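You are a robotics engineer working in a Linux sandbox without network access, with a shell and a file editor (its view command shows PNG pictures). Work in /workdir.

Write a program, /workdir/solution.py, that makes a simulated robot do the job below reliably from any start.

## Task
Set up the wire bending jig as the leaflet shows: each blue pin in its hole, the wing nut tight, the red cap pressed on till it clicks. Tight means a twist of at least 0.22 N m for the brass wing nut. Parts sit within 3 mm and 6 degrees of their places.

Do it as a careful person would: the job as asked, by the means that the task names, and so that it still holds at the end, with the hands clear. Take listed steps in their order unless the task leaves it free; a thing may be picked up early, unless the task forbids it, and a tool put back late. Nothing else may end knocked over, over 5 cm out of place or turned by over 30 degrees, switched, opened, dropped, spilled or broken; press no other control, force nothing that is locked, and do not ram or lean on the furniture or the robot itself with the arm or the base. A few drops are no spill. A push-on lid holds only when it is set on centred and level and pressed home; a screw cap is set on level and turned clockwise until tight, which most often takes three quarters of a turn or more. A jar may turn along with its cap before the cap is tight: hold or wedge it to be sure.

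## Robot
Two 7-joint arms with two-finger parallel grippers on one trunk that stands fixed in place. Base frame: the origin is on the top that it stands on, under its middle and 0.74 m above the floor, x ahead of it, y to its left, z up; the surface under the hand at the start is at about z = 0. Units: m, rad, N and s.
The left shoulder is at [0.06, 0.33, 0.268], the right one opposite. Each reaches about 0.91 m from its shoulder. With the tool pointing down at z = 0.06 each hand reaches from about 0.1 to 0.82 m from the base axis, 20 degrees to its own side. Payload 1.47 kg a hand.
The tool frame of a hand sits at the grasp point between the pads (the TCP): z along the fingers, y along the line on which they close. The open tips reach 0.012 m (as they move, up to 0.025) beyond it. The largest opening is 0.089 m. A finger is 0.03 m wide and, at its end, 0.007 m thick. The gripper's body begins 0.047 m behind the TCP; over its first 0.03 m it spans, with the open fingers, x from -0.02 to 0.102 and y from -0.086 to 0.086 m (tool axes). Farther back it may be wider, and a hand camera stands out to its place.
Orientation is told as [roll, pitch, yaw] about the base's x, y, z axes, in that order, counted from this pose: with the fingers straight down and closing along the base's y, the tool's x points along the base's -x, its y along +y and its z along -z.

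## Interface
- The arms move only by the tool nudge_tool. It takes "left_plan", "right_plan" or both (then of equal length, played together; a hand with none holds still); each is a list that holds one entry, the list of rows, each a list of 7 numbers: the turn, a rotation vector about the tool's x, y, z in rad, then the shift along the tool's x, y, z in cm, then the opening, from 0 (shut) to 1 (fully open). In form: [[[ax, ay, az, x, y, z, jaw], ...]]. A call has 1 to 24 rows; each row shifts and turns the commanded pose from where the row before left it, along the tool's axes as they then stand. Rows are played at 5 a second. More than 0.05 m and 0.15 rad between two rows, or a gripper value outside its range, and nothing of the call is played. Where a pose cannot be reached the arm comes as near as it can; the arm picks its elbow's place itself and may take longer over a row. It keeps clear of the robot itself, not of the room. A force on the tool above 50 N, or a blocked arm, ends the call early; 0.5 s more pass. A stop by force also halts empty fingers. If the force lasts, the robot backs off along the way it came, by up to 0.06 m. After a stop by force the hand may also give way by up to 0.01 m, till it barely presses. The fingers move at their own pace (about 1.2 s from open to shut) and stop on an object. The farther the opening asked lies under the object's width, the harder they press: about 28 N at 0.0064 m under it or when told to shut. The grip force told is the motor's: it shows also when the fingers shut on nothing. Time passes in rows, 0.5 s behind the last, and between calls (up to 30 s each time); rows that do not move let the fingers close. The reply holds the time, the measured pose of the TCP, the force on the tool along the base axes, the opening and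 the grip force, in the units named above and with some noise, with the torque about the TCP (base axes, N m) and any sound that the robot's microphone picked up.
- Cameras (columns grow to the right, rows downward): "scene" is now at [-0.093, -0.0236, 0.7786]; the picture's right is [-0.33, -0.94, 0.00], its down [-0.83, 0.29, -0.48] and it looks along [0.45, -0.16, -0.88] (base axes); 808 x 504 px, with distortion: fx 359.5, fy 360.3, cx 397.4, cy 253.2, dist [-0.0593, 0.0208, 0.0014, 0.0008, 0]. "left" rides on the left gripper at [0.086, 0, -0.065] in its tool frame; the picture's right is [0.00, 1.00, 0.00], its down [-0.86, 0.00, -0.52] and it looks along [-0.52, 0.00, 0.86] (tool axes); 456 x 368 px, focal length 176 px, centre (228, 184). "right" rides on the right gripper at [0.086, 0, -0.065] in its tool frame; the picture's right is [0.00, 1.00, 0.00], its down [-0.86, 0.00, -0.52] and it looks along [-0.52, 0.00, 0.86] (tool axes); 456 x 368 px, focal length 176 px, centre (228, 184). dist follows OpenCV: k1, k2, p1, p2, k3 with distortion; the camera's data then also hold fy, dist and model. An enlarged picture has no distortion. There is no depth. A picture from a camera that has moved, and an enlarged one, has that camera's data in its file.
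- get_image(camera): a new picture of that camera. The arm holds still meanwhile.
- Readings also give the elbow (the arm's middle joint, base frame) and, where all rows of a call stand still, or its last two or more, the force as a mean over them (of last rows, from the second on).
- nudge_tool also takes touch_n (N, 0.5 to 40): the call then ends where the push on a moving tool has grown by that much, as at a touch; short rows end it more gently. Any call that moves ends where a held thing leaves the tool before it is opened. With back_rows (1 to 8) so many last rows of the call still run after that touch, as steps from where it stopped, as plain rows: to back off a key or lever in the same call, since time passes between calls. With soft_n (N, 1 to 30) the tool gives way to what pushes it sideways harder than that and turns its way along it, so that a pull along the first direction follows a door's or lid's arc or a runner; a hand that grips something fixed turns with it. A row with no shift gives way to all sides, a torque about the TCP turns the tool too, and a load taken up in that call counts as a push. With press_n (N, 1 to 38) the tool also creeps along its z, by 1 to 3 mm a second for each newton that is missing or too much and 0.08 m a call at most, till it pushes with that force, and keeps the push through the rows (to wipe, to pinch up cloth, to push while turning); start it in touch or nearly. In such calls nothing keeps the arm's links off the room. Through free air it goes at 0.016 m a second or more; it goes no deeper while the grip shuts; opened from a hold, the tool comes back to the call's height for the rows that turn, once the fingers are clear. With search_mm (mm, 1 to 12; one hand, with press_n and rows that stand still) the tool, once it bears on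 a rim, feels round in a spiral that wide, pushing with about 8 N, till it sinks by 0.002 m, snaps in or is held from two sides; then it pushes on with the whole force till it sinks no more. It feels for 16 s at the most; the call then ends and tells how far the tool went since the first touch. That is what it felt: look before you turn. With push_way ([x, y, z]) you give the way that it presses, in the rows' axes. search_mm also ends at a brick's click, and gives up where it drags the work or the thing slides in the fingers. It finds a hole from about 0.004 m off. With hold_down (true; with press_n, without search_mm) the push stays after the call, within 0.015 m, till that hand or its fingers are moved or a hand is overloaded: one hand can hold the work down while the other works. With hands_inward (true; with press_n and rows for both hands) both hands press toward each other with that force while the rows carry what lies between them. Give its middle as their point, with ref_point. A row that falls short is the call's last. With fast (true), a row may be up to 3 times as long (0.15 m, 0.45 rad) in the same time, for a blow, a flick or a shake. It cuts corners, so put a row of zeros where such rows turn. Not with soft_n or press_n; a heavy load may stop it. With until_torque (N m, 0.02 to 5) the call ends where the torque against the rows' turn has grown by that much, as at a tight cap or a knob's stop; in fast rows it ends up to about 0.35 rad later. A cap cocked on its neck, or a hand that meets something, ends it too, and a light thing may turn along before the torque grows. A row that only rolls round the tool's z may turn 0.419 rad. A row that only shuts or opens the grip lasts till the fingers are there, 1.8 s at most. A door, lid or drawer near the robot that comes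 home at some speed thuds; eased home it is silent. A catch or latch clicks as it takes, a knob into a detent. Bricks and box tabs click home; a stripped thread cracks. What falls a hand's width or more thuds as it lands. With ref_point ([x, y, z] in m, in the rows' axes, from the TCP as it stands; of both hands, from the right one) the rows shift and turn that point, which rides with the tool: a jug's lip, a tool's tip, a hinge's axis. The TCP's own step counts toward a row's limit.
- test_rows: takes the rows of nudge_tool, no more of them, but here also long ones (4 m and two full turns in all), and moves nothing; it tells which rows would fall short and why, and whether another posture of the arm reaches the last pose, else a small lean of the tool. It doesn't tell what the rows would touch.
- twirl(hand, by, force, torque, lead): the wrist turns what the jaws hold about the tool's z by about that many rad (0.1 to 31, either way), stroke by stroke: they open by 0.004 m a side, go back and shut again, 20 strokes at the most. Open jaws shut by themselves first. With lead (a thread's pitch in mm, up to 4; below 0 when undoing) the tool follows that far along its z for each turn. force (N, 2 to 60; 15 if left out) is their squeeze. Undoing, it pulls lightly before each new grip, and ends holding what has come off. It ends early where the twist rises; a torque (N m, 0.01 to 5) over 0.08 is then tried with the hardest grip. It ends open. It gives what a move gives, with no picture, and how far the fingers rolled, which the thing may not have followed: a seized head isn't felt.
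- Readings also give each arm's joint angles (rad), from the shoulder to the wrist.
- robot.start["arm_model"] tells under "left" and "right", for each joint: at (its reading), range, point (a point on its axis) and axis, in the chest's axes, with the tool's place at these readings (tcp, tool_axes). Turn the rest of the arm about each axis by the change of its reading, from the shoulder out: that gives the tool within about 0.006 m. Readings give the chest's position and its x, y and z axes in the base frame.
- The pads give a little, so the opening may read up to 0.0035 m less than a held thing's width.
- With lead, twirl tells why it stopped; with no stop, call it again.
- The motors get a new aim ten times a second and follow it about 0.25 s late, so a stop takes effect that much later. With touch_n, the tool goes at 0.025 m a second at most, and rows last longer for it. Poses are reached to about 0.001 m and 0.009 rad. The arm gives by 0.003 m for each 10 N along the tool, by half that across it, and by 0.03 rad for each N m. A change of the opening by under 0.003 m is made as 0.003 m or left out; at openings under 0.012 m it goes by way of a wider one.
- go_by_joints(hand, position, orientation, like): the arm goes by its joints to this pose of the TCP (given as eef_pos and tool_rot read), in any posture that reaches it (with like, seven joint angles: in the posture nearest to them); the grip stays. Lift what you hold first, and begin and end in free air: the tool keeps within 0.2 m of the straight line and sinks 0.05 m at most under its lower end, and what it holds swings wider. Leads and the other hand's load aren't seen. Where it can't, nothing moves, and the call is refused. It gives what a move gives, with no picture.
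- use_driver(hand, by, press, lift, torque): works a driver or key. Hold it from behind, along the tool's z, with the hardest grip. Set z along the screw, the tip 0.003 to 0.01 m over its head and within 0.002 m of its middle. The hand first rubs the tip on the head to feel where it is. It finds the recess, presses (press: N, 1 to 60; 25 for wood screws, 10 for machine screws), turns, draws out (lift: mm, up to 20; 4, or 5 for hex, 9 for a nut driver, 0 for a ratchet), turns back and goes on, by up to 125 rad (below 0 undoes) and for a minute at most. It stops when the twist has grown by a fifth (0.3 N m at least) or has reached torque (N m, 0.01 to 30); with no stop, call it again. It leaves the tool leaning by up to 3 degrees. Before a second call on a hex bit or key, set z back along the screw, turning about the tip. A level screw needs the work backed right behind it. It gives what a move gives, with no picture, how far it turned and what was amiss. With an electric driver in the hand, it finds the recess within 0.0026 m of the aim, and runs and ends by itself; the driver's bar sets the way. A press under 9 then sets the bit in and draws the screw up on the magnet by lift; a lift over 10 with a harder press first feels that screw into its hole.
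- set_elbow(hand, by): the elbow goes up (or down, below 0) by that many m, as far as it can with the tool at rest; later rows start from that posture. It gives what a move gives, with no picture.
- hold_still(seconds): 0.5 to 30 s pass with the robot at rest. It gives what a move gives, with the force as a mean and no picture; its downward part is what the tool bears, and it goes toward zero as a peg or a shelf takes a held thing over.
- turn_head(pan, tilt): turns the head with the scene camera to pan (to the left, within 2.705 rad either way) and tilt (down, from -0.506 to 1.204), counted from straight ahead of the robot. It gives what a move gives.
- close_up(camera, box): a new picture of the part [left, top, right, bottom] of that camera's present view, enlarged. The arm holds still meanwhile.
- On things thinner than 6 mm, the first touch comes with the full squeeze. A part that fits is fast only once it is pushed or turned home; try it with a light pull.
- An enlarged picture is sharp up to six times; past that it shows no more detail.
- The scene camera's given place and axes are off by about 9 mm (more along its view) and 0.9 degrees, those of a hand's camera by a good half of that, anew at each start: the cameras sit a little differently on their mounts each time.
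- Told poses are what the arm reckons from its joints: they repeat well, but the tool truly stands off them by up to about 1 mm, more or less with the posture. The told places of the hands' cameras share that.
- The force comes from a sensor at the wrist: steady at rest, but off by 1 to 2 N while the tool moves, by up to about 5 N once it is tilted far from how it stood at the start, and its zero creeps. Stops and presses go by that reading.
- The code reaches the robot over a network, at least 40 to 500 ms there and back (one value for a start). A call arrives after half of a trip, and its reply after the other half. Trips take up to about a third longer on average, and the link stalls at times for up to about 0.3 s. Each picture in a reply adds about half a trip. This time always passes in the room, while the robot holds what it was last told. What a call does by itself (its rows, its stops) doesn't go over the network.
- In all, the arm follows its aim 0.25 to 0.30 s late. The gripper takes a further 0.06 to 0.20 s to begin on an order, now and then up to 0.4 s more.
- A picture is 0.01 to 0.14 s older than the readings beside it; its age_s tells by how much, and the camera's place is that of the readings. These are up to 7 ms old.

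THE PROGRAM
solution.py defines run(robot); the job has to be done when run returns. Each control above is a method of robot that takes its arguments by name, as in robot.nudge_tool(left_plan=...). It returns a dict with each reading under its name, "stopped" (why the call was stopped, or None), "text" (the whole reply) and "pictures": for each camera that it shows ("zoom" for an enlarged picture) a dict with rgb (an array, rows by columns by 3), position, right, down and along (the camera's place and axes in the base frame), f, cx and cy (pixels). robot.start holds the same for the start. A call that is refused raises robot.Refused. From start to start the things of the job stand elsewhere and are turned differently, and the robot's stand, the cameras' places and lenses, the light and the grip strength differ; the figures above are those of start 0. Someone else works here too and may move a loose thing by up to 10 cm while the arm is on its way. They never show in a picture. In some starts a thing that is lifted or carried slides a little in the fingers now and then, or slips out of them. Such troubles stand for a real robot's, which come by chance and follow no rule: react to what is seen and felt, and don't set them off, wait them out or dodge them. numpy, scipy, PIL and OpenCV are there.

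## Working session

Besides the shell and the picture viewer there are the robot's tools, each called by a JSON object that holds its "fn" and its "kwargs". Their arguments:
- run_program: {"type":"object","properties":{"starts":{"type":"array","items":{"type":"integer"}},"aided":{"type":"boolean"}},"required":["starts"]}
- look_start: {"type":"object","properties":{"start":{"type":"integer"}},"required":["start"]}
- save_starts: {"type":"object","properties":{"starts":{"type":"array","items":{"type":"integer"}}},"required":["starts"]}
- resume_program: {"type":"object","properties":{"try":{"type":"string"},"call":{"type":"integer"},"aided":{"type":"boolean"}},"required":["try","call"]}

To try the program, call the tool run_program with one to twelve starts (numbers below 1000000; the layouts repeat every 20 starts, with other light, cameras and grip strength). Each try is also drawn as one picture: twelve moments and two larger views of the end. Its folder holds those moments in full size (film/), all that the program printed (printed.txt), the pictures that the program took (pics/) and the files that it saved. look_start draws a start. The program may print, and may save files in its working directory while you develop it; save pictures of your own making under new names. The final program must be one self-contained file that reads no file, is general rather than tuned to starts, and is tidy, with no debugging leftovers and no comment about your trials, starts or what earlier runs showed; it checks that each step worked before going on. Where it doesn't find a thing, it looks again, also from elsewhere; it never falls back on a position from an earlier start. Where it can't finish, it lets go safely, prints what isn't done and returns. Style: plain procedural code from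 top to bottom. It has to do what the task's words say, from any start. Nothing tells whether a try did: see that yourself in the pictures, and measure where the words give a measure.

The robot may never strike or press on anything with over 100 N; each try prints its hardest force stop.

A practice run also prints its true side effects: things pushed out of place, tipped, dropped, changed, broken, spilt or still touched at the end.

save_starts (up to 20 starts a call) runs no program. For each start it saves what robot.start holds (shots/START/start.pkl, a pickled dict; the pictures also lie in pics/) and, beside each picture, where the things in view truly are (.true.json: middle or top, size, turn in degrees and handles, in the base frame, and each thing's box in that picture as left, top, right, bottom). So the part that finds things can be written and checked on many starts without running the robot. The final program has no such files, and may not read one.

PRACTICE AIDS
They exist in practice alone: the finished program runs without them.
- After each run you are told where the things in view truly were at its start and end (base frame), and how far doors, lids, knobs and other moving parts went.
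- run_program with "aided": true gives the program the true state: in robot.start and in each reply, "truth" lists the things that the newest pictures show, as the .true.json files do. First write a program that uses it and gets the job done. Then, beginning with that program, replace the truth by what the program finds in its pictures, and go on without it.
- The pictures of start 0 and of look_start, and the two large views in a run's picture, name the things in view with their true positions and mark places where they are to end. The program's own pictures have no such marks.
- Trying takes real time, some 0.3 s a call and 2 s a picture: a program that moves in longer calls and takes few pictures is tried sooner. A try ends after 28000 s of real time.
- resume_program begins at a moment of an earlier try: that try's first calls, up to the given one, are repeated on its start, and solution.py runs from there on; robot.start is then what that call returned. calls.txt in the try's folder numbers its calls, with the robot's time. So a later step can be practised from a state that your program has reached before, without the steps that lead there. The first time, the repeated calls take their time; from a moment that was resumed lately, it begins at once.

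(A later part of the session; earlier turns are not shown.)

```bash
cd /workdir && cat src/s08_survey.py src/s09_plan.py src/s10_handle.py
```

```text
# ---------------------------------------------------------------- finding the parts

SURE, DOUBTFUL = 0.75, 0.4


def next_seed(job, kind, views, tried):
    """The plainest spot of a part's paint that nothing known accounts for and that is not near one tried, with its view."""
    paint, known = PARTS[kind]["paint"], solids_of(job)
    if paint in ("white", "black"):
        known += [job["leaflet"], apply(job["plate"], LABEL)]
    best = (0.02, None, None)
    for view in views:
        unknown = paint_map(view, paint) * (1 - cv2.dilate(silhouette(view, known), disc(2)))
        spots, points = top_view(view, unknown, job["plate"][:3, 3] * [1, 1, 0] + [-0.04, 0, 0.022], (0.34, 0.72))
        score = cv2.GaussianBlur(spots, (0, 0), 4) - cv2.GaussianBlur(spots, (0, 0), 9)
        peaks = (score == cv2.dilate(score, disc(5))) & (score > 0.02) & (height_at(job["ground"], points) < 0.07)
        for point, value in zip(points[peaks], score[peaks]):
            value *= ramp(np.abs(project(view, point) / view["tones"].shape[1::-1] - 0.5).max(), 0.52, 0.4)
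            if value > best[0] and all(length(point - other) > 0.012 for other in tried):
                best = (value, point, view)
    return best[1:]


def adopt(job, kind, frame):
    """Note a find as a missing part of its kind, unless it lies within something known."""
    if (all(part["frame"] is None or apart(part["frame"], frame) > 0.011 for part in job["parts"])
            and all(what != kind or apart(mirage, frame) > 0.015 for what, mirage in job["mirages"])
            and frame[2, 3] > height_at(job["ground"], frame[:3, 3])):
        for part in missing(job, kind)[:1]:
            part["frame"] = frame


def missing(job, kind):
    return [part for part in job["parts"] if part["kind"] == kind and part["frame"] is None]


def spot_parts(job, views, least=DOUBTFUL):
    """Give a rough pose to each part that has none and shows in one of the views, the plainest finds first."""
    finds = []
    for kind, model in PARTS.items():
        tried = []
        while missing(job, kind) and len(tried) < 10:
            point, view = next_seed(job, kind, views, tried)
            if point is None:
                break
            tried.append(point)
            frame, fit = locate(model, [view], point, 0.012, job["floor"])
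            if fit > SURE:
                adopt(job, kind, frame)
            elif fit > least:
                finds.append((fit, kind, frame))
    for _, kind, frame in sorted(finds, key=lambda find: -find[0]):
        adopt(job, kind, frame)


def loose_parts(job):
    return [part for part in job["parts"] if part["frame"] is not None and not part["done"]]


def survey(job, least=DOUBTFUL):
    """Look the bench over from the head: forget the parts that have left their places and find the missing ones."""
    for hand in HANDS:
        park(job, hand)
    views = [scene_view(job, apply(job["plate"], [x, y, -0.03]), 0.25, job["ground"]) for x in (-0.13, 0.1) for y in (0.4, 0, -0.38)]
    for part in loose_parts(job):
        model = PARTS[part["kind"]]
        view = min(views, key=lambda view: length(project(view, part["frame"][:3, 3]) - np.array(view["tones"].shape[1::-1]) / 2))
        if likeness(model, refine(model, part["frame"], [view], (3, 2, 1), hold=(part["frame"], [0.1] * 3 + [3 * MM] * 3)), [view]) < DOUBTFUL:
            part["frame"] = None
    spot_parts(job, views, least)


def viewpoints(job, target, distance, room, heights, points):
    """Ways to look at target, each a cost, a hand, a tool pose and joint angles; hidden points make one dearer."""
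    axes = np.concatenate([facing(np.radians(np.arange(0, 360, 30)), pitch) for pitch in (-0.2, 0.1, 0.5)])
    tools, ways = looking_at(target, axes, distance), []
    hidden = np.array([1 - unblocked(dict(camera=tool @ LENS, blockers=[], heights=heights), points).mean() for tool in tools])
    clear = headroom(room["near"][..., -1], tools, gripper_points(WIDEST)[0]) > 0.02
    for hand in HANDS:
        costs, angles = reach_costs(job, hand, tools, room)
        costs += 6 * hidden + 0.7 * job[hand]["parked"]
        ways += [(costs[k], hand, tools[k], angles[k]) for k in np.flatnonzero(np.isfinite(costs) & clear)]
    return ways


def sweep(job, kind):
    """Search the bench with the hands' cameras, the places hidden from the head first, until a part of that kind shows."""
    spots = [(-0.2, 0.33), (-0.2, -0.33), (0.15, 0.33), (0.15, 0), (0, 0), (-0.02, 0.3), (-0.02, -0.3), (-0.2, 0), (0.15, -0.33),
             (-0.1, 0.55), (0.1, 0.55), (-0.1, -0.55), (0.1, -0.55), (-0.34, 0.15), (-0.34, -0.15)]
    room, wanted = room_of(job), len(missing(job, kind))
    for x, y in spots:
        target = apply(job["plate"], [x, y, -0.02])
        ways = viewpoints(job, target, 0.3, room, job["ground"], target + grid([-0.08, 0.08], [-0.08, 0.08], [0.01]))
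        for _, hand, tool, angles in sorted(ways, key=lambda way: way[0] - 3 * (way[2] @ LENS)[2, 2] ** 2)[:3]:
            if len(missing(job, kind)) == wanted and travel(job, hand, tool, angles, room):
                set_jaw(job, hand, WIDEST)
                spot_parts(job, [hand_view(job, hand, target, 0.2, job["ground"])], SURE - 0.15)
                break


def close_views(job, part, count=2):
    """Pictures of a part from a hand's camera, from directions well apart."""
    model, target = PARTS[part["kind"]], part["frame"][:3, 3]
    room, heights, views = room_of(job), heights_of(job, part), []
    points = apply(part["frame"], model["skin"])
    points = points[points[:, 2] >= np.median(points[:, 2])] + 3 * MM * UP
    half = max(0.075, 1.3 * model["radius"])
    ways = viewpoints(job, target, 0.19 if half < 0.1 else 0.26, room, heights, points)

    def price(way):
        sight = (way[2] @ LENS)[:3, 2]
        alike = sum(ramp(angle_between(sight, target - view["camera"][:3, 3]), 1.1, 0.3) for view in views)
        return way[0] + 5 * alike + 0.7 * job[way[1]]["parked"] + 0.1 * np.abs(way[3] - joints_of(job, way[1])).max()

    for _ in range(min(count + 4, len(ways))):
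        _, hand, tool, angles = ways.pop(min(range(len(ways)), key=lambda k: price(ways[k])))
        if len(views) < count and travel(job, hand, tool, angles, room):
            set_jaw(job, hand, WIDEST)
            views.append(hand_view(job, hand, target, half, heights))
    return views


def inspect(job, part):
    """Measure a part and its neighbours from close by; tells whether it is there."""
    views = close_views(job, part)
    if len(views) < 2:
        return False
    for other in sorted(loose_parts(job), key=lambda other: apart(other["frame"], part["frame"]))[::-1]:
        model = PARTS[other["kind"]]
        if apart(other["frame"], part["frame"]) < 0.06:
            heights = heights_of(job, other)
            frame, fit = locate(model, [dict(view, heights=heights) for view in views], other["frame"][:3, 3], 0.016)
            if fit > 0.5:
                other["frame"] = squared_up(model, frame)
    if fit <= 0.5:
        job["mirages"].append((part["kind"], part["frame"]))
        part["frame"] = None
    return fit > 0.5


# ---------------------------------------------------------------- choosing how to move a part

STEEPEST = np.radians(66)


def holds_of(grip, symmetry):
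    """The ways to apply a grip: tool poses in the part's frame, their costs, and the tool's attitudes with each one's number."""
    if "holds" not in grip:
        middle = grip["patch"].mean(0)
        side = UP if abs(grip["axis"][2]) < 0.5 else np.eye(3)[1]
        level = np.array([np.cross(grip["axis"], side), grip["axis"], side]).T
        spun = symmetry in ("round", "ends") and grip["axis"][2] == 0
        pitches = [0.0] if symmetry in ("round", "ends") and not spun else np.radians(np.arange(0, 360, 7.5))
        attitudes = np.concatenate([level @ about("z", flip) @ about("y", np.array(pitches)) for flip in (0, np.pi)[:2 - spun]])
        offsets = grid(np.arange(-24, 25, 4), [0], np.arange(-12, 15, 1.5)) * MM - fingertip(grip["width"]) * UP
        numbers = np.repeat(np.arange(len(attitudes)), len(offsets))
        tools = pose(middle, attitudes[numbers]) @ pose(np.tile(offsets, (len(attitudes), 1)))
        local = (grip["patch"] - tools[:, None, :3, 3]) @ tools[:, :3, :3]
        inset = np.minimum(15 * MM - np.abs(local[..., 0]), fingertip(grip["width"]) - local[..., 2])
        share = ramp(inset, 0, MM) / np.maximum(ramp(inset, 0, MM).sum(1, keepdims=True), 1e-9)
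        centre = share @ (grip["patch"] - middle)
        extent = np.sqrt(np.maximum(share @ length(grip["patch"] - middle) ** 2 - length(centre) ** 2, 0))
        costs = (grip["cost"] + 2 * ramp(extent, 4.5 * MM, MM) + 1.5 * ramp(inset.max(1), 7 * MM, 2 * MM)
                 + 30 * length(centre) + 40 * np.abs(np.tile(offsets[:, 0], len(attitudes))))
        keep = (extent > MM) & (inset.max(1) > 3 * MM) & ((inset.min(1) > 0) | (not grip["whole"]))
        grip["holds"] = dict(tools=tools[keep], costs=costs[keep], attitudes=pose(middle, attitudes), numbers=numbers[keep])
    return grip["holds"]


def equals(model, frame, flips=False):
    """The poses in which a part looks the same as at frame, those end over end only if asked."""
    count = {"round": 24, "ends": 24, "half": 2}.get(model["symmetry"], 1)
    frames = frame @ pose(axes=about("z", np.arange(count) * 2 * np.pi / count))
    return np.concatenate([frames, frames @ pose(axes=about("x", np.pi))]) if flips and model["symmetry"] == "ends" else frames


def squared_up(model, frame):
    """A round part's pose spun so that its y axis is level; a part that all but stands upright is taken to do so."""
    axes = frame[:3, :3]
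    if model["symmetry"] == "ends" and axes[2, 2] < 0:
        axes = axes @ about("x", np.pi)
    if model["symmetry"] in ("round", "ends"):
        level = unit(np.cross(UP, axes[:, 2]))
        axes = np.array([np.cross(level, axes[:, 2]), level, axes[:, 2]]).T if level.any() else axes
    if axes[2, 2] > np.cos(0.04):
        axes = turn(np.cross(axes[:, 2], UP)) @ axes
    return pose(frame[:3, 3], axes)


def tilt_costs(grip, tools):
    """Leaning costs; the fingers come straight down, so the line they close on has to be nearly level."""
    lean, roll = angle_between(tools[..., :3, 2], -UP), np.abs(tools[..., 2, 1])
    level = roll < (grip["opening"] - grip["width"] - 4 * MM) / (32 * MM)
    return np.where((lean < STEEPEST) & level, 0.3 * lean + 0.8 * lean ** 2 + 3 * roll, np.inf)


def drop_costs(frames):
    return 400 * (frames[:, 2, 3] - frames[:, 2, 3].min())


def clearance_costs(room, tools, points, needs):
    placed = apply(tools, points)
    spare = (placed[..., 2:] - height_at(room["near"], placed) - needs[:, None]).min(1)
    return np.where(spare[:, 0] > 0, 0.6 * ramp(spare[:, 0], 2 * MM, 0) + (spare[:, 1:] < 0) @ [1.0, 0.4], np.inf)


def rough_costs(job, hand, grip, holds, ends, room, limit):
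    """For either end of a move, each hold and each pose of the part there: a cost that is mostly under the exact one."""
    points, needs = gripper_points(grip["width"], grip["opening"])
    few = np.union1d(ConvexHull(points).vertices[::3], np.flatnonzero(points[:, 2] > points[:, 2].max() - 0.1 * MM)[::4])
    attitudes = [frames @ holds["attitudes"][:, None] @ pose(-0.022 * UP) for frames in ends]
    costs = [tilt_costs(grip, tools) + drop_costs(frames) for tools, frames in zip(attitudes, ends)]
    for end in (0, 1):
        fine = costs[end] + costs[1 - end].min(1, keepdims=True) + holds["costs"].min() < limit
        costs[end][~fine] = np.inf
        if fine.any():
            costs[end][fine] += reach_costs(job, hand, attitudes[end][fine], room)[0]
    costs = [cost[holds["numbers"]] for cost in costs]
    for end in (0, 1):
        fine = costs[end] + (costs[1 - end].min(1) + holds["costs"])[:, None] < limit
        costs[end][~fine] = np.inf
        for rows, columns in zip(*(np.array_split(index, fine.sum() // 10000 + 1) for index in np.nonzero(fine))):
            costs[end][rows, columns] += clearance_costs(room, ends[end][columns] @ holds["tools"][rows], points[few], needs[few])
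    return costs


def best_hold(job, hand, grip, holds, ends, room, limit):
    """The cheapest hold, if under limit, that suits one of the part's poses at either end of a move.
    Rough costs are replaced by exact ones for as long as they promise better."""
    costs = rough_costs(job, hand, grip, holds, ends, room, limit)
    exact, best = [np.zeros(cost.shape, bool) for cost in costs], None
    for _ in range(50):
        totals = holds["costs"] + costs[0].min(1) + costs[1].min(1)
        rows = np.argsort(totals)[:50]
        rows = rows[totals[rows] < limit]
        if not len(rows):
            break
        choices = [cost[rows].argmin(1) for cost in costs]
        for frames, cost, known, columns in zip(ends, costs, exact, choices):
            fresh = rows[~known[rows, columns]], columns[~known[rows, columns]]
            if len(fresh[0]):
                tools = frames[fresh[1]] @ holds["tools"][fresh[0]]
                cost[fresh] = (tilt_costs(grip, tools) + drop_costs(frames)[fresh[1]] + reach_costs(job, hand, tools, room)[0]
                               + clearance_costs(room, tools, *gripper_points(grip["width"], grip["opening"])))
                known[fresh] = True
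        sums = holds["costs"][rows] + costs[0][rows, choices[0]] + costs[1][rows, choices[1]]
        k = sums.argmin()
        if sums[k] < limit:
            best = dict(cost=sums[k], hand=hand, grip=grip, tool=holds["tools"][rows[k]],
                        source=ends[0][choices[0][k]], target=ends[1][choices[1][k]])
            limit = sums[k] - 0.2
    return best


def best_move(job, part, targets, room, limit, for_screwing=False):
    """The cheapest way, if under limit, to take a part to one of targets; for screwing it must be held along its axis."""
    model, best = PARTS[part["kind"]], None
    ends = equals(model, part["frame"]), targets
    for hand in sorted(HANDS, key=lambda hand: length(job[hand]["points"][0] - part["frame"][:3, 3])):
        for grip in model["grips"][:1 if for_screwing else None]:
            holds = holds_of(grip, model["symmetry"])
            if for_screwing:
                centred = (holds["tools"][:, 2, 2] < -0.9999) & (length(holds["tools"][:, :2, 3]) < 0.1 * MM)
                holds = dict(holds, costs=np.where(centred, holds["costs"], np.inf))
            best = best_hold(job, hand, grip, holds, ends, room, best["cost"] - 0.2 if best else limit) or best
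    return best


def free_spots(job, part):
    """A clear spot of the board on either side of the plate."""
    clear = np.abs(heights_of(job, part) - BOARD_TOP) < MM
    spots = []
    for side in (1, -1):
        places = apply(job["plate"], grid(np.arange(-130, 21, 10), side * np.arange(150, 380, 10), [-22]) * MM)
        space = height_at(cv2.distanceTransform(clear.astype(np.uint8), cv2.DIST_L2, 5), places) * MM
        spots.append(places[np.argmax(np.minimum(space, 0.06) - 0.1 * length(places - apply(job["plate"], [0, side * 0.19, 0])))])
    return spots


def resting_poses(job, part, rest):
    """The poses in that attitude at which a part can be let go, on a free spot of the board or a trifle over it."""
    model = PARTS[part["kind"]]
    if rest is CRADLED:
        return equals(model, job["plate"] @ CRADLED)
    corners = model["corners"] @ rest.T
    lying = pose(-np.r_[(corners.min(0) + corners.max(0))[:2] / 2, corners[:, 2].min()], rest)
    yaws = [0.0] if model["symmetry"] in ("round", "ends") and rest is UPRIGHT else np.radians(np.arange(0, 360, 30))
    frames = np.concatenate([equals(model, pose(spot, about("z", yaw)) @ lying, True) for spot in free_spots(job, part) for yaw in yaws])
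    frames = frames[headroom(heights_of(job, part), frames, model["skin"]) > -MM]
    return frames if model["symmetry"] == "ends" else np.concatenate([frames, shifted(frames, 4 * MM * UP)])


def plan_move(job, part, seat=None):
    """The best next move of a part: to its seat on the plate if one is given, or else to where it is easier to take."""
    model, room = PARTS[part["kind"]], room_of(job, part)
    rests = [resting_poses(job, part, rest) for rest in model["rests"]]
    for limit in (1.2, 2.5, 4, 6, 9, 14, 25):
        move = seat is not None and best_move(job, part, equals(model, seat, True), room, limit, part["kind"] == "nut")
        if move:
            return dict(move, rest=None)
        for rank, frames in enumerate(rests):
            spare = limit - 2.5 - 4 * rank
            move = rank < part["rest"] and spare > 0 and len(frames) and best_move(job, part, frames, room, spare)
            if move:
                return dict(move, rest=rank)
    return None


# ---------------------------------------------------------------- picking up and setting down

def holding(job, hand):
    """Whether the part is still between the fingers; if not, it is given up for lost."""
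    arm = job[hand]
    if arm["held"] is not None and opening_of(job, hand) < 3 * MM:
        arm["held"]["rest"], arm["held"] = np.inf, None
    return arm["held"] is not None


def let_go(job, hand):
    """Open the fingers a little and lift them clear."""
    arm = job[hand]
    if holding(job, hand):
        arm["held"]["frame"], arm["held"] = tool_of(job, hand) @ arm["hold"], None
    set_jaw(job, hand, arm["release"])
    rise(job, hand, 0.05, 0.01)


def middle_of(model, frame):
    return apply(frame, (model["corners"].min(0) + model["corners"].max(0)) / 2)


def pick(job, part, move):
    """Take a part as planned after a last look at it; tells whether the hand has it."""
    hand, model, source = move["hand"], PARTS[part["kind"]], move["source"]
    arm, hover = job[hand], shifted(source @ move["tool"], 0.055 * UP)
    if not travel(job, hand, hover, solve(arm, hover[None])[0][0], room_of(job)):
        return False
    set_jaw(job, hand, WIDEST)
    view = hand_view(job, hand, middle_of(model, source), min(model["radius"] + 0.025, 0.12), heights_of(job, part))
    seen = settle(model, source, [view], [0.05, 0.05, 0.05, 2 * MM, 2 * MM, 0.7 * MM])[0]
    if likeness(model, seen, [view]) < 0.5 or apart(seen, source) > 4 * MM or turn_apart(model, seen, source) > 0.2:
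        return False
    goal = shifted(source @ move["tool"], seen[:3, 3] - source[:3, 3])
    arm["release"] = move["grip"]["opening"]
    set_jaw(job, hand, arm["release"])
    if slide(job, hand, shifted(goal, 0.045 * UP)):
        slide(job, hand, goal, 0.005, touch_n=6)
    if apart(tool_of(job, hand), goal) < 2.5 * MM:
        set_jaw(job, hand, 0.0)
        arm["held"], arm["hold"], part["frame"] = part, inverse(move["tool"]), None
        lifted = holding(job, hand) and slide(job, hand, shifted(goal, 0.055 * UP), 0.01, touch_n=15)
        if lifted and check_hold(job, hand):
            return True
        if holding(job, hand):
            slide(job, hand, goal, 0.005, touch_n=5)
        part["frame"] = source
    job["refused"].append((hand, goal))
    let_go(job, hand)
    return False


def check_hold(job, hand):
    """Measure how the part lies in the fingers, where it may have slid; tells whether it shows there."""
    arm = job[hand]
    if not holding(job, hand):
        return False
    model, tool = PARTS[arm["held"]["kind"]], tool_of(job, hand)
    view = hand_view(job, hand, middle_of(model, tool @ arm["hold"]), min(model["radius"] + 0.016, 0.1))
    tool = view["told"] @ inverse(LENS)
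    own = dict(view, camera=LENS @ arm["mount"], blockers=[faces(solid) for solid in finger_solids(opening_of(job, hand))[:4]])
    seen, share = settle(model, arm["hold"], [own], [0.02, 0.1, 0.02, 2 * MM, 0.5 * MM, 1.5 * MM])
    if share < 0.8:
        for guess in inverse(tool) @ np.array(search(model, [view], apply(tool, arm["hold"][:3, 3]), 0.014)):
            guess = refine(model, guess, [own], (4, 3, 2, 1.4, 1))
            other, its_share = settle(model, guess, [own], [0.3] * 3 + [8 * MM] * 3)
            its_share -= 0.03 + 0.1 * turn_apart(model, other, arm["hold"]) + 5 * apart(other, arm["hold"])
            seen, share = (other, its_share) if its_share > share else (seen, share)
    if share > 0.55:
        arm["hold"] = seen
    return holding(job, hand) and share > 0.55


def plate_shift(job, hand, target):
    """The small motion that takes the plate from its mapped pose to where the hand sees it in its present posture."""
    view = hand_view(job, hand, (target + apply(job["plate"], hole(2, 2))) / 2, 0.12, heights_of(job))
    numbers, pixels = find_holes(view, job["plate"], HOLES, 3.5 * MM)

    def misses(x):
        holes = apply(job["plate"] @ pose(x[:3], about("z", x[3])), HOLES[numbers])
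        return np.r_[(project(view, holes) - pixels).ravel(), x * [200, 200, 200, 40]]

    x = least_squares(misses, np.zeros(4), loss="soft_l1", f_scale=0.3, x_scale=MM).x if len(numbers) > 4 else np.zeros(4)
    return job["plate"] @ pose(x[:3], about("z", x[3])) @ inverse(job["plate"])


def handiest(job, hand, targets, room):
    """The one of a part's target poses that the hand can best bring it to as it now holds it, or None."""
    arm = job[hand]
    tools = targets @ inverse(arm["hold"])
    lean = angle_between(tools[:, :3, 2], -UP)
    fine = np.flatnonzero(lean < STEEPEST + 0.15)
    if not len(fine):
        return None
    points = gripper_points(round(opening_of(job, hand), 3), arm["release"])
    costs = (reach_costs(job, hand, tools[fine], room)[0] + lean[fine] ** 2 + drop_costs(targets)[fine]
             + clearance_costs(room, shifted(tools[fine], 2 * MM * UP), *points) + 0.5 * apart(tools[fine], arm["aim"]))
    return targets[fine[costs.argmin()]] if np.isfinite(costs.min()) else None


def line_up(job, hand, targets, height):
    """Bring the held part to that height over one of targets; returns the tool's pose with the part there, or None."""
    arm, room = job[hand], room_of(job)
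    for _ in range(4):
        target = handiest(job, hand, targets, room) if holding(job, hand) else None
        if target is None:
            return None
        hover = shifted(target @ inverse(arm["hold"]), (height + 0.015) * UP)
        if not travel(job, hand, hover, solve(arm, hover[None])[0][0], room) or not check_hold(job, hand):
            continue
        model, now = PARTS[arm["held"]["kind"]], hover @ arm["hold"]
        if turn_apart(model, now, target) < 0.06 and apart(now, shifted(target, (height + 0.015) * UP)) < 3 * MM:
            wanted = levelled(model, now, target)
            if height_at(job["floor"], target[:3, 3]) > 0.03:
                wanted = plate_shift(job, hand, target[:3, 3]) @ wanted
            goal = wanted @ inverse(arm["hold"])
            if slide(job, hand, shifted(goal, height * UP)):
                return goal
    return None


def levelled(model, now, target):
    """Of the poses in which a part looks as at target, the one nearest to now."""
    if model["symmetry"] in ("round", "ends"):
        axis = target[:3, 2] * np.sign(target[:3, 2] @ now[:3, 2])
        return pose(target[:3, 3], turn(np.cross(now[:3, 2], axis)) @ now[:3, :3])
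    return min(equals(model, target), key=lambda frame: length(turn_of(frame[:3, :3] @ now[:3, :3].T)))


def set_down(job, hand, rests):
    """Put the held part down in the first of these attitudes that can be had; tells whether it could."""
    part = job[hand]["held"]
    for rest in rests:
        goal = line_up(job, hand, resting_poses(job, part, rest), 0.03) if holding(job, hand) else None
        if goal is not None:
            slide(job, hand, shifted(goal, -5 * MM * UP), 0.003, touch_n=4)
            let_go(job, hand)
            part["rest"] = next((rank for rank, other in enumerate(PARTS[part["kind"]]["rests"]) if other is rest), np.inf)
            return True
    return False


def put_aside(job, hand):
    """Free the hand: set down what it holds, if need be just as it lies in the fingers or on whatever is under it."""
    arm = job[hand]
    if holding(job, hand) and not set_down(job, hand, [*PARTS[arm["held"]["kind"]]["rests"], (arm["aim"] @ arm["hold"])[:3, :3]]):
        if holding(job, hand):
            room = room_of(job)
            spot = min(free_spots(job, arm["held"]), key=lambda spot: length(spot - arm["points"][0]))
            over = pose(spot + 0.09 * UP, facing(np.arctan2(*(spot - arm["points"][0])[1::-1])))
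            travel(job, hand, over, solve(arm, over[None])[0][0], room)
            slide(job, hand, pose(arm["aim"][:3, 3] * [1, 1, 0], arm["aim"][:3, :3]), 0.005, touch_n=4)
        let_go(job, hand)
```

```bash
cd /workdir && cat src/s11_fit.py src/s12_run.py; cut -c1-260 runs/023_start30/out.txt | tail -90
```

```text
# ---------------------------------------------------------------- fitting a part

TIGHT = 0.3
WRIST_END = 2.2


def height_over(job, hand, goal):
    return tool_of(job, hand)[2, 3] - goal[2, 3]


def downhill(job, hand):
    """The way to push so that the tool goes straight down: under load the arm gives outward as well as upward."""
    return unit(0.2 * unit((job[hand]["points"][0] - job[hand]["aim"][:3, 3]) * [1, 1, 0]) - UP)


def press(job, hand, force, rows, way=-UP, **options):
    """Push down with that force for so many rows."""
    play(job, hand, np.zeros((rows, 6)), press_n=force, push_way=(way @ job[hand]["aim"][:3, :3]).tolist(), **options)
    job[hand]["aim"] = tool_of(job, hand)


def insert(job, hand, targets, short=0.0):
    """Lower the held part into its place, or to short (m) over it; returns the tool's pose with the part home, or None."""
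    for _ in range(3):
        goal = line_up(job, hand, targets, 0.04)
        if goal is None:
            return None
        slide(job, hand, shifted(goal, -2 * MM * UP), 0.003, touch_n=8)
        if holding(job, hand) and height_over(job, hand, goal) > short + 3 * MM:
            press(job, hand, 10, 3, search_mm=3)
        if holding(job, hand) and height_over(job, hand, goal) < short + 3 * MM:
            return goal
        rise(job, hand, 0.055 - height_over(job, hand, goal), 0.005)
    return None


def winding(arm, angles):
    """The angle of the wrist's last joint, counted clockwise as seen from behind the tool."""
    return angles[..., 6] * np.sign(arm["axes"][6] @ arm["tool"][:3, 2])


def twist(job, hand, centre, angle, step=0.14, **options):
    """Turn the tool clockwise about the vertical through centre; tells whether it went all the way."""
    count = int(np.ceil(abs(angle) / step))
    turning = pose(centre, about("z", -angle / count)) @ pose(-centre)
    row = inverse(job[hand]["aim"]) @ turning @ job[hand]["aim"]
    stopped = play(job, hand, [[*turn_of(row[:3, :3]), *row[:3, 3].round(6)]] * count, **options)["stopped"]
    job[hand]["aim"] = tool_of(job, hand) if stopped or "press_n" in options else np.linalg.matrix_power(turning, count) @ job[hand]["aim"]
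    return not stopped


def start_nut(job, hand, seat):
    """Set the held nut on the stud with the wrist wound back, turn it into the thread and let go; tells whether it got there."""
    arm = job[hand]
    wound = winding(arm, solve(arm, (seat @ inverse(arm["hold"]))[None])[0][0])
    goal = insert(job, hand, (seat @ pose(axes=about("z", wound + WRIST_END)))[None], 8 * MM)
    if goal is not None:
        for _ in range(2):
            twist(job, hand, (goal @ arm["hold"])[:3, 3], WRIST_END, press_n=4, until_torque=TIGHT)
        let_go(job, hand)
    return goal is not None


def screw_down(job, part, seat):
    """Turn the nut on the stud by its hub, half a turn at a time, until it resists twice; tells whether it did."""
    grip, room = PARTS["nut"]["grips"][0], room_of(job)
    wings = pose(seat[:3, 3], about("z", np.arctan2(*part["frame"][1::-1, 0])))
    tools = equals(PARTS["nut"], wings) @ pose((fingertip(grip["width"]) - 3.5 * MM) * UP, DOWNWARD)
    ways = []
    for hand in HANDS:
        costs, angles = reach_costs(job, hand, shifted(tools, 0.05 * UP), room)
        costs += np.abs(winding(job[hand], angles) - WRIST_END + np.pi / 2) + 3 * job[hand]["parked"]
        ways += [(cost, hand, tool, posture) for cost, tool, posture in zip(costs, tools, angles)]
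    _, hand, tool, angles = min(ways, key=lambda way: way[0])
    if not travel(job, hand, shifted(tool, 0.05 * UP), angles, room):
        return False
    arm, tool, resisted = job[hand], plate_shift(job, hand, seat[:3, 3]) @ tool, 0
    centre, arm["release"] = tool[:3, 3], 52 * MM
    set_jaw(job, hand, arm["release"])
    if not (slide(job, hand, shifted(tool, 0.04 * UP)) and slide(job, hand, tool, 0.005, touch_n=6)):
        resisted = -1
    for _ in range(24):
        if resisted in (-1, 2):
            break
        set_jaw(job, hand, 0.0)
        stroke = np.clip(WRIST_END - winding(arm, joints_of(job, hand)), 0.6, 3.3)
        free = twist(job, hand, centre, min(stroke, 0.6) if resisted else stroke, 0.03 if resisted else 0.14, until_torque=TIGHT)
        say('   stroke', state(job, hand), truth_near('nut', seat[:3, 3] + [0, 0, 0.0045]))
        resisted = -1 if opening_of(job, hand) < 10 * MM else 0 if free else resisted + 1
        set_jaw(job, hand, arm["release"])
        arm["aim"] = tool_of(job, hand)
        slide(job, hand, pose(centre, about("z", np.arctan2(*arm["aim"][1::-1, 1]) - np.pi / 2) @ DOWNWARD))
        if resisted < 2 and winding(arm, joints_of(job, hand)) > WRIST_END - 0.3:
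            twist(job, hand, centre, -np.pi, 0.4)
    part["frame"] = pose(seat[:3, 3], arm["aim"][:3, :3] @ DOWNWARD)
    let_go(job, hand)
    return resisted == 2


def start_cap(job, hand, seat):
    """Set the held cap on the post, press as hard as the grip bears and let go; tells whether it got there."""
    goal = insert(job, hand, equals(PARTS["cap"], seat), 5 * MM)
    if goal is not None:
        press(job, hand, 16, 8, downhill(job, hand))
        let_go(job, hand)
    return goal is not None


def press_home(job, seat):
    """Press the cap on the post with the shut fingertips, ever harder, until it snaps on; tells whether it did."""
    room, heard = room_of(job), job["snaps"]
    tools = pose(seat[:3, 3] + (8 * MM + fingertip(0.0)) * UP, facing(np.radians(np.arange(0, 360, 45))))
    ways = []
    for hand in HANDS:
        costs, angles = reach_costs(job, hand, shifted(tools, 0.04 * UP), room)
        costs += 3 * job[hand]["parked"] + 0.2 * np.abs(angles - joints_of(job, hand)).max(1)
        ways += [(cost, hand, tool, posture) for cost, tool, posture in zip(costs, tools, angles)]
    _, hand, tool, angles = min(ways, key=lambda way: way[0])
    if not travel(job, hand, shifted(tool, 0.04 * UP), angles, room):
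        return False
    set_jaw(job, hand, 0.0)
    slide(job, hand, shifted(tool, -2 * MM * UP), 0.004, touch_n=5)
    for force in (20, 30, 38):
        if job["snaps"] == heard:
            press(job, hand, force, 8, downhill(job, hand))
            say('   press', force, state(job, hand), height_over(job, hand, tool) / MM)
    for _ in range(8):
        if job["snaps"] == heard and job["now"][hand + "_contact_force"][2] < 46:
            play(job, hand, [[0, 0, 0, *MM * downhill(job, hand) @ job[hand]["aim"][:3, :3]], [0] * 6])
            say('   push', state(job, hand), height_over(job, hand, tool) / MM)
    job[hand]["aim"] = tool_of(job, hand)
    rise(job, hand, 0.06, 0.01)
    return job["snaps"] > heard


def sits_at(model, frame, seat, above=2.5 * MM):
    """Whether a pose is that of a part at its seat, or at most that far above it."""
    offset = frame[:3, 3] - seat[:3, 3]
    return length(offset[:2]) < 2.5 * MM and -2.5 * MM < offset[2] < above and turn_apart(model, frame, seat) < 0.1


def shows_at(job, hand, part, seat):
    """Whether the hand's camera, from where it is, shows a part at that seat."""
    model = PARTS[part["kind"]]
    set_jaw(job, hand, WIDEST)
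    view = hand_view(job, hand, middle_of(model, seat), min(model["radius"] + 0.025, 0.12), heights_of(job, part))
    seen, share = settle(model, seat, [view], [0.03, 0.03, 0.1, MM, MM, 2 * MM])
    return share > 0.6 and sits_at(model, seen, seat)


def fit(job, hand, seat):
    """Bring the held part to its seat and let go; tells whether it is seen to need nothing more."""
    part, heard = job[hand]["held"], job["snaps"]
    model = PARTS[part["kind"]]
    if part["kind"] == "nut":
        start_nut(job, hand, seat)
    elif part["kind"] == "cap":
        if start_cap(job, hand, seat) and job["snaps"] > heard:
            return shows_at(job, hand, part, seat)
    elif insert(job, hand, equals(model, seat, True)) is not None:
        let_go(job, hand)
        return shows_at(job, hand, part, seat)
    put_aside(job, hand)
    return False


def finish(job, part, seat):
    """For a part that was just measured: None unless it is at or over its seat, else whether it could be made fast there."""
    model = PARTS[part["kind"]]
    if part["kind"] == "nut" and sits_at(dict(symmetry="round"), part["frame"], seat, 10 * MM):
        return screw_down(job, part, seat) and inspect(job, part) and sits_at(dict(symmetry="round"), part["frame"], seat, 1.5 * MM)
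    if part["kind"] == "cap" and sits_at(dict(symmetry="ends"), part["frame"], seat, 6 * MM) and part["frame"][2, 2] > 0:
        snapped = press_home(job, seat)
        return inspect(job, part) and sits_at(model, part["frame"], seat, 2.5 * MM if snapped else 0.8 * MM)
    return sits_at(model, part["frame"], seat) or None


# ---------------------------------------------------------------- the job

def spares_of(job, kind):
    return [part for part in loose_parts(job) if part["kind"] == kind]


def look_for(job, kind, thoroughly):
    """Find a part of that kind from the head, and failing that with the hands."""
    survey(job, SURE - 0.15 if thoroughly else DOUBTFUL)
    if not spares_of(job, kind):
        sweep(job, kind)
    if not spares_of(job, kind):
        job["mirages"].clear()


def shift_part(job, part, move):
    """Take a part and set it down as planned."""
    if pick(job, part, move):
        set_down(job, move["hand"], PARTS[part["kind"]]["rests"][move["rest"]:])
        put_aside(job, move["hand"])


def make_room(job, part):
    """Move the nearest neighbour of a part that cannot be taken out of the way; tells whether there was one to move."""
    for other in sorted(loose_parts(job), key=lambda other: apart(other["frame"], part["frame"]))[1:3]:
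        if apart(other["frame"], part["frame"]) < 0.07 and inspect(job, other):
            move = plan_move(job, other)
            if move is not None:
                shift_part(job, other, move)
                return True
    return False


def do_step(job, kind, seat):
    """Fit one part of that kind at its seat; tells whether it is there."""
    searches, job["refused"] = 0, []
    for _ in range(18):
        if not spares_of(job, kind):
            look_for(job, kind, searches % 3 > 0)
            searches += 1
            continue
        part = min(spares_of(job, kind), key=lambda part: (apart(part["frame"], seat) > 0.01, part["fails"], part["rest"], -abs(part["frame"][2, 2])))
        if not inspect(job, part):
            continue
        done = finish(job, part, seat)
        if done is None:
            move = plan_move(job, part, seat)
            if move is None:
                part["fails"], part["rest"] = part["fails"] + 1, np.inf
                make_room(job, part)
            elif move["rest"] is not None:
                shift_part(job, part, move)
            elif pick(job, part, move):
                done = fit(job, move["hand"], seat)
            else:
                part["fails"] += 1
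        if done:
            part["done"], part["frame"] = True, part["frame"] if kind == "nut" else seat
            return True
    return False
#103  plan_move right w21 cost 2.4 lean 3,15 rest 1 
#106   settle pick nut 0.90 d[-0.2 -0.   0.1] a0.6 
#113    settle check_hold nut 0.85 d[ 0.8 -0.5  1. ] a5.1 
#113   check_hold True hold [ 0.8  3.9 21.4] tilt 89.9 truth [0.7 1.3 0.3] t89 y-81.0 
#113  pick True open 20.4 grip 28 hold [ 0.8  3.9 21.4] 20s
  stop #114 go_by_joints (right hand): the held thing left the tool
#114    travel right failed 
#114   line_up failed 
#114  set_down False 
#122  survey [] 11s
#130   likeness locate nut 0.92 
#130  inspect nut at [ 0.352 -0.238  0.022] tilt 90 truth [-1.9 -1.5  0.1] t90 y-57.0 14s
#130  plan_move right w21 cost 2.1 lean 3,15 rest 1 
#133   settle pick nut 0.94 d[-0.1  0.   0.1] a0.5 
#140    settle check_hold nut 0.91 d[ 0.7  0.1 -0.2] a0.7 
#140   check_hold True hold [ 0.7 -4.3 20.2] tilt 90.0 truth [-2.  -1.7 -0.2] t90 y-57.0 
#140  pick True open 20.8 grip 28 hold [ 0.7 -4.3 20.2] 23s
#143     settle check_hold nut 0.92 d[-0.   0.1 -0. ] a0.1 
#143    check_hold True hold [ 0.7 -4.2 20.2] tilt 90.1 truth [-0.4 -0.2  0.1] t90 y90.0 
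#145    plate_shift [ 0.5 -0.2 -0.3] 0.05 
  stop #147 nudge_tool in row 12 (right hand): the force on the tool changed by as much as was asked
#149  set_down True 28s
#156   likeness locate nut 0.89 
#156  inspect nut at [ 0.329 -0.05   0.055] tilt 90 truth [-0.3  0.3  0.1] t90 y90.0 8s
#156  plan_move right w40 cost 4.4 lean 38,52 rest 0 
#159   settle pick nut 0.93 d[-0.1  0.2 -0. ] a0.2 
#166    settle check_hold nut 0.92 d[-0.7 -0.1 -0.1] a0.4 
#166   check_hold True hold [-11.5  -0.1  24.5] tilt 90.1 truth [-0.2  0.6 -0.4] t90 y90.0 
#166  pick True open 40.0 grip 27 hold [-11.5  -0.1  24.5] 20s
REFUSED go_by_joints it found no way there; nothing moved
#167    travel right failed 
REFUSED go_by_joints it found no way there; nothing moved
#168    travel right failed 
#173     settle check_hold nut 0.89 d[ 0.2 -0.  -0.1] a0.2 
#173    check_hold True hold [-11.3  -0.1  24.4] tilt 0.2 truth [ 0.1  0.5 -0.4] t0 y30.0 
  stop #175 nudge_tool in row 12 (right hand): the force on the tool changed by as much as was asked
#177  set_down True 23s
#184   likeness locate nut 0.90 
#184  inspect nut at [ 0.365 -0.16   0.02 ] tilt 0 truth [0.1 0.6 0.3] t0 y30.0 10s
#184  plan_move right w17 cost 2.9 lean 0,0 rest None 
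#187   settle pick nut 0.86 d[0.1 0.  0.1] a0.2 
#194    settle check_hold nut 0.73 d[-0.2 -0.  -0.1] a2.4 
#194   check_hold True hold [ 0.1 -0.  21.6] tilt 0.2 truth [ 0.5  0.1 -0.3] t0 y35.0 
#194  pick True open 16.8 grip 28 hold [ 0.1 -0.  21.6] 20s
#197      settle check_hold nut 0.95 d[ 0.1  0.  -0.1] a3.8 
#197     check_hold True hold [ 0.2 -0.  21.5] tilt 0.3 truth [-0.   0.6  0.5] t0 y-168.0 
#200      settle check_hold nut 0.94 d[-0.1  0.   0.1] a0.2 
#200     check_hold True hold [ 0.1 -0.  21.6] tilt 0.2 truth [-0.1  0.6 -0.4] t0 y-171.0 
#202     plate_shift [ 0.6 -0.5 -0.1] -0.02 
  stop #204 nudge_tool in row 13 (right hand): the force on the tool changed by as much as was asked
#204   insert over 8.0 23s
#208  fit False 56s
#215   likeness locate nut 0.92 
#215  inspect nut at [0.325 0.09  0.062] tilt 0 truth [-0.   0.  -0.2] t0 y-52.0 10s
#218    plate_shift [ 0.6 -0.3 -0.1] 0.06 
   stroke z 39.9 F [-0.2, 0.0, -0.3] T [-0.03, 0.0, 0.01] open 16.8 j7 2.48 [] [ 0.4 -0.4  6.7] t0 y-86.0
   stroke z 40.6 F [-0.9, -2.4, 0.3] T [0.04, -0.03, 0.04] open 16.8 j7 2.06 [] [ 0.4 -0.4  5.7] t0 y119.0
   stroke z 39.4 F [-1.1, 1.0, -0.6] T [0.0, -0.02, 0.0] open 16.8 j7 2.04 [] [ 0.4 -0.4  5.7] t0 y-59.0
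   stroke z 39.3 F [3.0, -0.5, -0.6] T [0.03, 0.03, 0.03] open 16.8 j7 2.04 [] [ 0.4 -0.4  4.7] t0 y120.0
   stroke z 39.0 F [-0.8, 3.8, -0.8] T [-0.04, 0.01, 0.03] open 16.8 j7 2.03 [] [ 0.4 -0.4  4.7] t0 y-59.0
   stroke z 38.9 F [-3.7, 0.2, -0.7] T [-0.01, 0.01, -0.04] open 16.8 j7 2.05 [] [ 0.4 -0.4  3.7] t0 y121.0
   stroke z 39.5 F [-3.1, -0.1, -0.7] T [0.04, -0.03, 0.02] open 16.8 j7 2.04 [] [ 0.4 -0.4  2.7] t0 y-58.0
   stroke z 39.9 F [0.9, 1.7, -3.3] T [0.01, 0.05, -0.04] open 16.8 j7 2.04 [] [ 0.4 -0.4  2.7] t0 y122.0
   stroke z 39.6 F [0.7, -2.6, -0.8] T [0.05, 0.04, 0.04] open 16.8 j7 2.04 [] [ 0.4 -0.4  1.7] t0 y-58.0
   stroke z 39.3 F [0.4, 0.7, -0.6] T [0.03, 0.03, -0.02] open 16.8 j7 2.04 [] [ 0.4 -0.4  1.7] t0 y122.0
   stroke z 40.0 F [0.1, -0.4, -0.6] T [0.03, 0.0, 0.0] open 16.8 j7 2.04 [] [ 0.4 -0.4  0.7] t0 y-57.0
  stop #278 nudge_tool in row 20 (right hand): the torque grew by the amount asked
   stroke z 40.0 F [0.7, -1.1, -0.7] T [0.07, 0.01, -0.25] open 16.0 j7 1.43 [] [ 0.4 -0.4 -0.3] t0 y175.0
  stop #282 nudge_tool in row 5 (right hand): the torque grew by the amount asked
   stroke z 40.0 F [-0.6, -0.2, -0.7] T [0.01, -0.03, -0.05] open 15.6 j7 1.51 [] [ 0.4 -0.4 -0.3] t0 y175.0
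#285   screw_down True 303s
#292    likeness locate nut 0.88 
#292   inspect nut at [0.325 0.09  0.055] tilt 0 truth [-0.3 -0.1 -0.5] t0 y175.0 9s
#292  finish True 312s
#292 do_step True 569s
#292 snap
== white collar
#298   likeness locate cap 0.85 
#298   likeness locate collar 0.82 
#298  inspect collar at [ 0.271 -0.09   0.019] tilt 0 truth [-0.3 -0.2 -0.2] t0 y124.0 9s
#298  plan_move right w26 cost 2.4 lean 0,0 rest None 
#301   settle pick collar 0.91 d[-0.4 -0.1  0.1] a0.1 
#308    settle check_hold collar 0.78 d[ 0.2 -0.1  0.4] a0.1 
#308   check_hold True hold [ 0.2 -0.1 23.7] tilt 0.2 truth [0.2 0.2 0. ] t0 y124.0 
#308  pick True open 26.0 grip 28 hold [ 0.2 -0.1 23.7] 20s
#311      settle check_hold collar 0.77 d[ 0.1  0.  -0.2] a0.1 
#311     check_hold True hold [ 0.3 -0.  23.6] tilt 0.2 truth [ 0.3 -0.  -0.3] t0 y45.0 
#313     plate_shift [ 0.6 -0.5  0.3] 0.06 
  stop #315 nudge_tool in row 7 (right hand): the force on the tool changed by as much as was asked
  stop #316 nudge_tool in row 3 (right hand): it sank and bears again, or is held from two sides
```

```bash
cd /workdir && cut -c1-230 runs/023_start36/out.txt | sed -n 18,140p; ls runs/023_start36 | head -100
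```

```text
#88 snap
== wing nut
#98   likeness locate nut 0.86 
#98  inspect nut at [ 0.168 -0.28   0.008] tilt 90 truth [-2.   2.1 -0.2] t90 y64.0 13s
#98  plan_move right w40 cost 5.1 lean 30,30 rest 1 
REFUSED go_by_joints it found no way there; nothing moved
#103   travel right failed 9s
#103  pick False open 88.8 grip 0 hold  9s
#109   travel left failed 6s
#113   likeness locate nut 0.89 
#113  inspect nut at [ 0.168 -0.28   0.009] tilt 90 truth [-1.9  2.1 -0.5] t90 y64.0 17s
#113  plan_move left w40 cost 9.8 lean 30,60 rest 0 
#116   settle pick nut 0.96 d[ 0.  -0.3  0.3] a0.3 
#123    settle check_hold nut 0.95 d[0.  0.1 0.4] a0.5 
#123   check_hold True hold [-3.4  0.1 27.1] tilt 90.2 truth [-1.9  2.4 -0.3] t90 y64.0 
#123  pick True open 40.0 grip 27 hold [-3.4  0.1 27.1] 18s
  stop #125 go_by_joints (left hand): the held thing left the tool
#125    travel left failed 
#128    check_hold False 
#128   line_up failed 9s
#128  set_down False 9s
#137  survey [] 15s
#144   likeness locate nut 0.81 
#144  inspect nut at [ 0.196 -0.26   0.008] tilt 83 truth [-1.3  2.4 -0.2] t82 y40.0 14s
#144  plan_move FAIL 
#144  make_room False 
#150   likeness locate nut 0.92 
#150  inspect nut at [ 0.196 -0.26   0.009] tilt 82 truth [-1.5  2.3 -0.4] t82 y40.0 12s
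#150  plan_move FAIL 
#150  make_room False 
#156   likeness locate nut 0.86 
#156  inspect nut at [ 0.196 -0.26   0.008] tilt 82 truth [-1.2  2.5 -0.2] t82 y40.0 9s
#156  plan_move FAIL 
#156  make_room False 
#162   likeness locate nut 0.85 
#162  inspect nut at [ 0.196 -0.26   0.009] tilt 82 truth [-1.5  2.7 -0.3] t82 y40.0 9s
#162  plan_move FAIL 
#162  make_room False 
#168   likeness locate nut 0.89 
#168  inspect nut at [ 0.196 -0.26   0.008] tilt 82 truth [-1.5  2.6 -0.3] t82 y40.0 10s
#168  plan_move FAIL 
#168  make_room False 
#174   likeness locate nut 0.84 
#174  inspect nut at [ 0.196 -0.26   0.008] tilt 82 truth [-1.4  2.6  0. ] t82 y40.0 10s
#174  plan_move FAIL 
#174  make_room False 
#180   likeness locate nut 0.78 
#180  inspect nut at [ 0.196 -0.26   0.008] tilt 82 truth [-1.2  2.7  0.1] t82 y40.0 10s
#180  plan_move FAIL 
#180  make_room False 
#186   likeness locate nut 0.88 
#186  inspect nut at [ 0.196 -0.26   0.008] tilt 82 truth [-1.2  2.8 -0.1] t82 y40.0 10s
#186  plan_move FAIL 
#186  make_room False 
#192   likeness locate nut 0.92 
#192  inspect nut at [ 0.196 -0.26   0.008] tilt 82 truth [-1.4  2.7 -0.2] t82 y40.0 10s
#192  plan_move FAIL 
#192  make_room False 
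#198   likeness locate nut 0.87 
#198  inspect nut at [ 0.196 -0.26   0.008] tilt 82 truth [-1.4  2.6  0.1] t82 y40.0 10s
#198  plan_move FAIL 
#198  make_room False 
#204   likeness locate nut 0.78 
#204  inspect nut at [ 0.196 -0.26   0.008] tilt 82 truth [-1.2  2.8  0.2] t82 y40.0 9s
#204  plan_move FAIL 
#204  make_room False 
#210   likeness locate nut 0.89 
#210  inspect nut at [ 0.195 -0.26   0.008] tilt 82 truth [-0.9  2.8  0.2] t82 y40.0 10s
#210  plan_move FAIL 
#210  make_room False 
#216   likeness locate nut 0.91 
#216  inspect nut at [ 0.196 -0.26   0.008] tilt 82 truth [-1.1  2.6  0. ] t82 y40.0 9s
#216  plan_move FAIL 
#216  make_room False 
#222   likeness locate nut 0.88 
#222  inspect nut at [ 0.196 -0.26   0.008] tilt 82 truth [-1.4  2.6 -0.2] t82 y40.0 9s
#222  plan_move FAIL 
#222  make_room False 
#228   likeness locate nut 0.89 
#228  inspect nut at [ 0.196 -0.26   0.008] tilt 82 truth [-1.4  2.6 -0.3] t82 y40.0 9s
#228  plan_move FAIL 
#228  make_room False 
#228 do_step False 266s
#228 snap
== white collar
#234   likeness locate collar 0.75 
#234  inspect collar at [ 0.393 -0.398  0.019] tilt 0 truth [ 0.2 -0.1  0.4] t0 y-152.0 12s
#234  plan_move right w26 cost 2.3 lean 0,0 rest None 
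#237   settle pick collar 0.97 d[-0.2 -0.2  0.6] a0.1 
#244    settle check_hold collar 0.92 d[-0.1  0.4 -0.4] a0.1 
#244   check_hold True hold [-0.1  0.4 22.9] tilt 0.1 truth [ 0.8 -0.1 -0.5] t0 y-152.0 
#244  pick True open 24.8 grip 27 hold [-0.1  0.4 22.9] 21s
#247      settle check_hold collar 0.91 d[ 0.1  0.  -0.1] a0.0 
#247     check_hold True hold [-0.   0.4 22.9] tilt 0.1 truth [ 0.3 -0.4 -0.2] t0 y63.0 
#249     plate_shift [0.1 0.3 0.2] -0.09 
#251   insert over -0.1 21s
#256   settle shows_at collar 0.80 d[0.  0.7 0.6] a0.2 
#256  fit True 31s
#256 do_step True 64s
#256 snap
== lever
#262   likeness locate lever 0.78 
#262  inspect lever at [ 0.45  -0.363  0.028] tilt 3 truth [-0.2  0.1  0.7] t0 y0.0 13s
#262  plan_move right w12 cost 0.2 lean 3,0 rest None 
#265   settle pick lever 0.93 d[ 0.1 -1.  -0.3] a2.1 
#272    settle check_hold lever 0.87 d[ 0.1  0.2 -1.2] a0.4 
#272   check_hold True hold [-84.9   0.2  17.7] tilt 3.4 truth [-0.1 -0.   0.9] t3 y0.0 
#272  pick True open 11.9 grip 27 hold [-84.9   0.2  17.7] 23s
#275      settle check_hold lever 0.82 d[-0.7  0.   5.5] a1.8 
#275     check_hold True hold [-85.6   0.3  23.2] tilt 1.7 truth [1.6 0.3 1.4] t2 y-90.0 
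#278      settle check_hold lever 0.84 d[ 0.3 -0.   0.3] a0.4 
#278     check_hold True hold [-85.3   0.3  23.5] tilt 0.5 truth [0.2 0.6 1.2] t1 y-90.0 
  stop #280 nudge_tool in row 11 (right hand): the force on the tool changed by as much as was asked
  stop #281 nudge_tool in row 3 (right hand): it sank and bears again, or is held from two sides
calls.txt
d066_locate_bar.jpg
d069_pick_bar.jpg
d076_check_hold_bar.jpg
d079_check_hold_bar.jpg
d088_shows_at_bar.jpg
d098_locate_nut.jpg
d113_locate_nut.jpg
d116_pick_nut.jpg
d123_check_hold_nut.jpg
d144_locate_nut.jpg
d150_locate_nut.jpg
d156_locate_nut.jpg
d162_locate_nut.jpg
d168_locate_nut.jpg
d174_locate_nut.jpg
d180_locate_nut.jpg
d186_locate_nut.jpg
d192_locate_nut.jpg
d198_locate_nut.jpg
d204_locate_nut.jpg
d210_locate_nut.jpg
d216_locate_nut.jpg
d222_locate_nut.jpg
d228_locate_nut.jpg
d234_locate_collar.jpg
d237_pick_collar.jpg
d244_check_hold_collar.jpg
d247_check_hold_collar.jpg
d256_shows_at_collar.jpg
d262_locate_lever.jpg
d265_pick_lever.jpg
d272_check_hold_lever.jpg
d275_check_hold_lever.jpg
d278_check_hold_lever.jpg
film
film.png
job228.pkz
job256.pkz
job59.pkz
job88.pkz
log.pkl
out.txt
pics
printed.txt
solution.py
```

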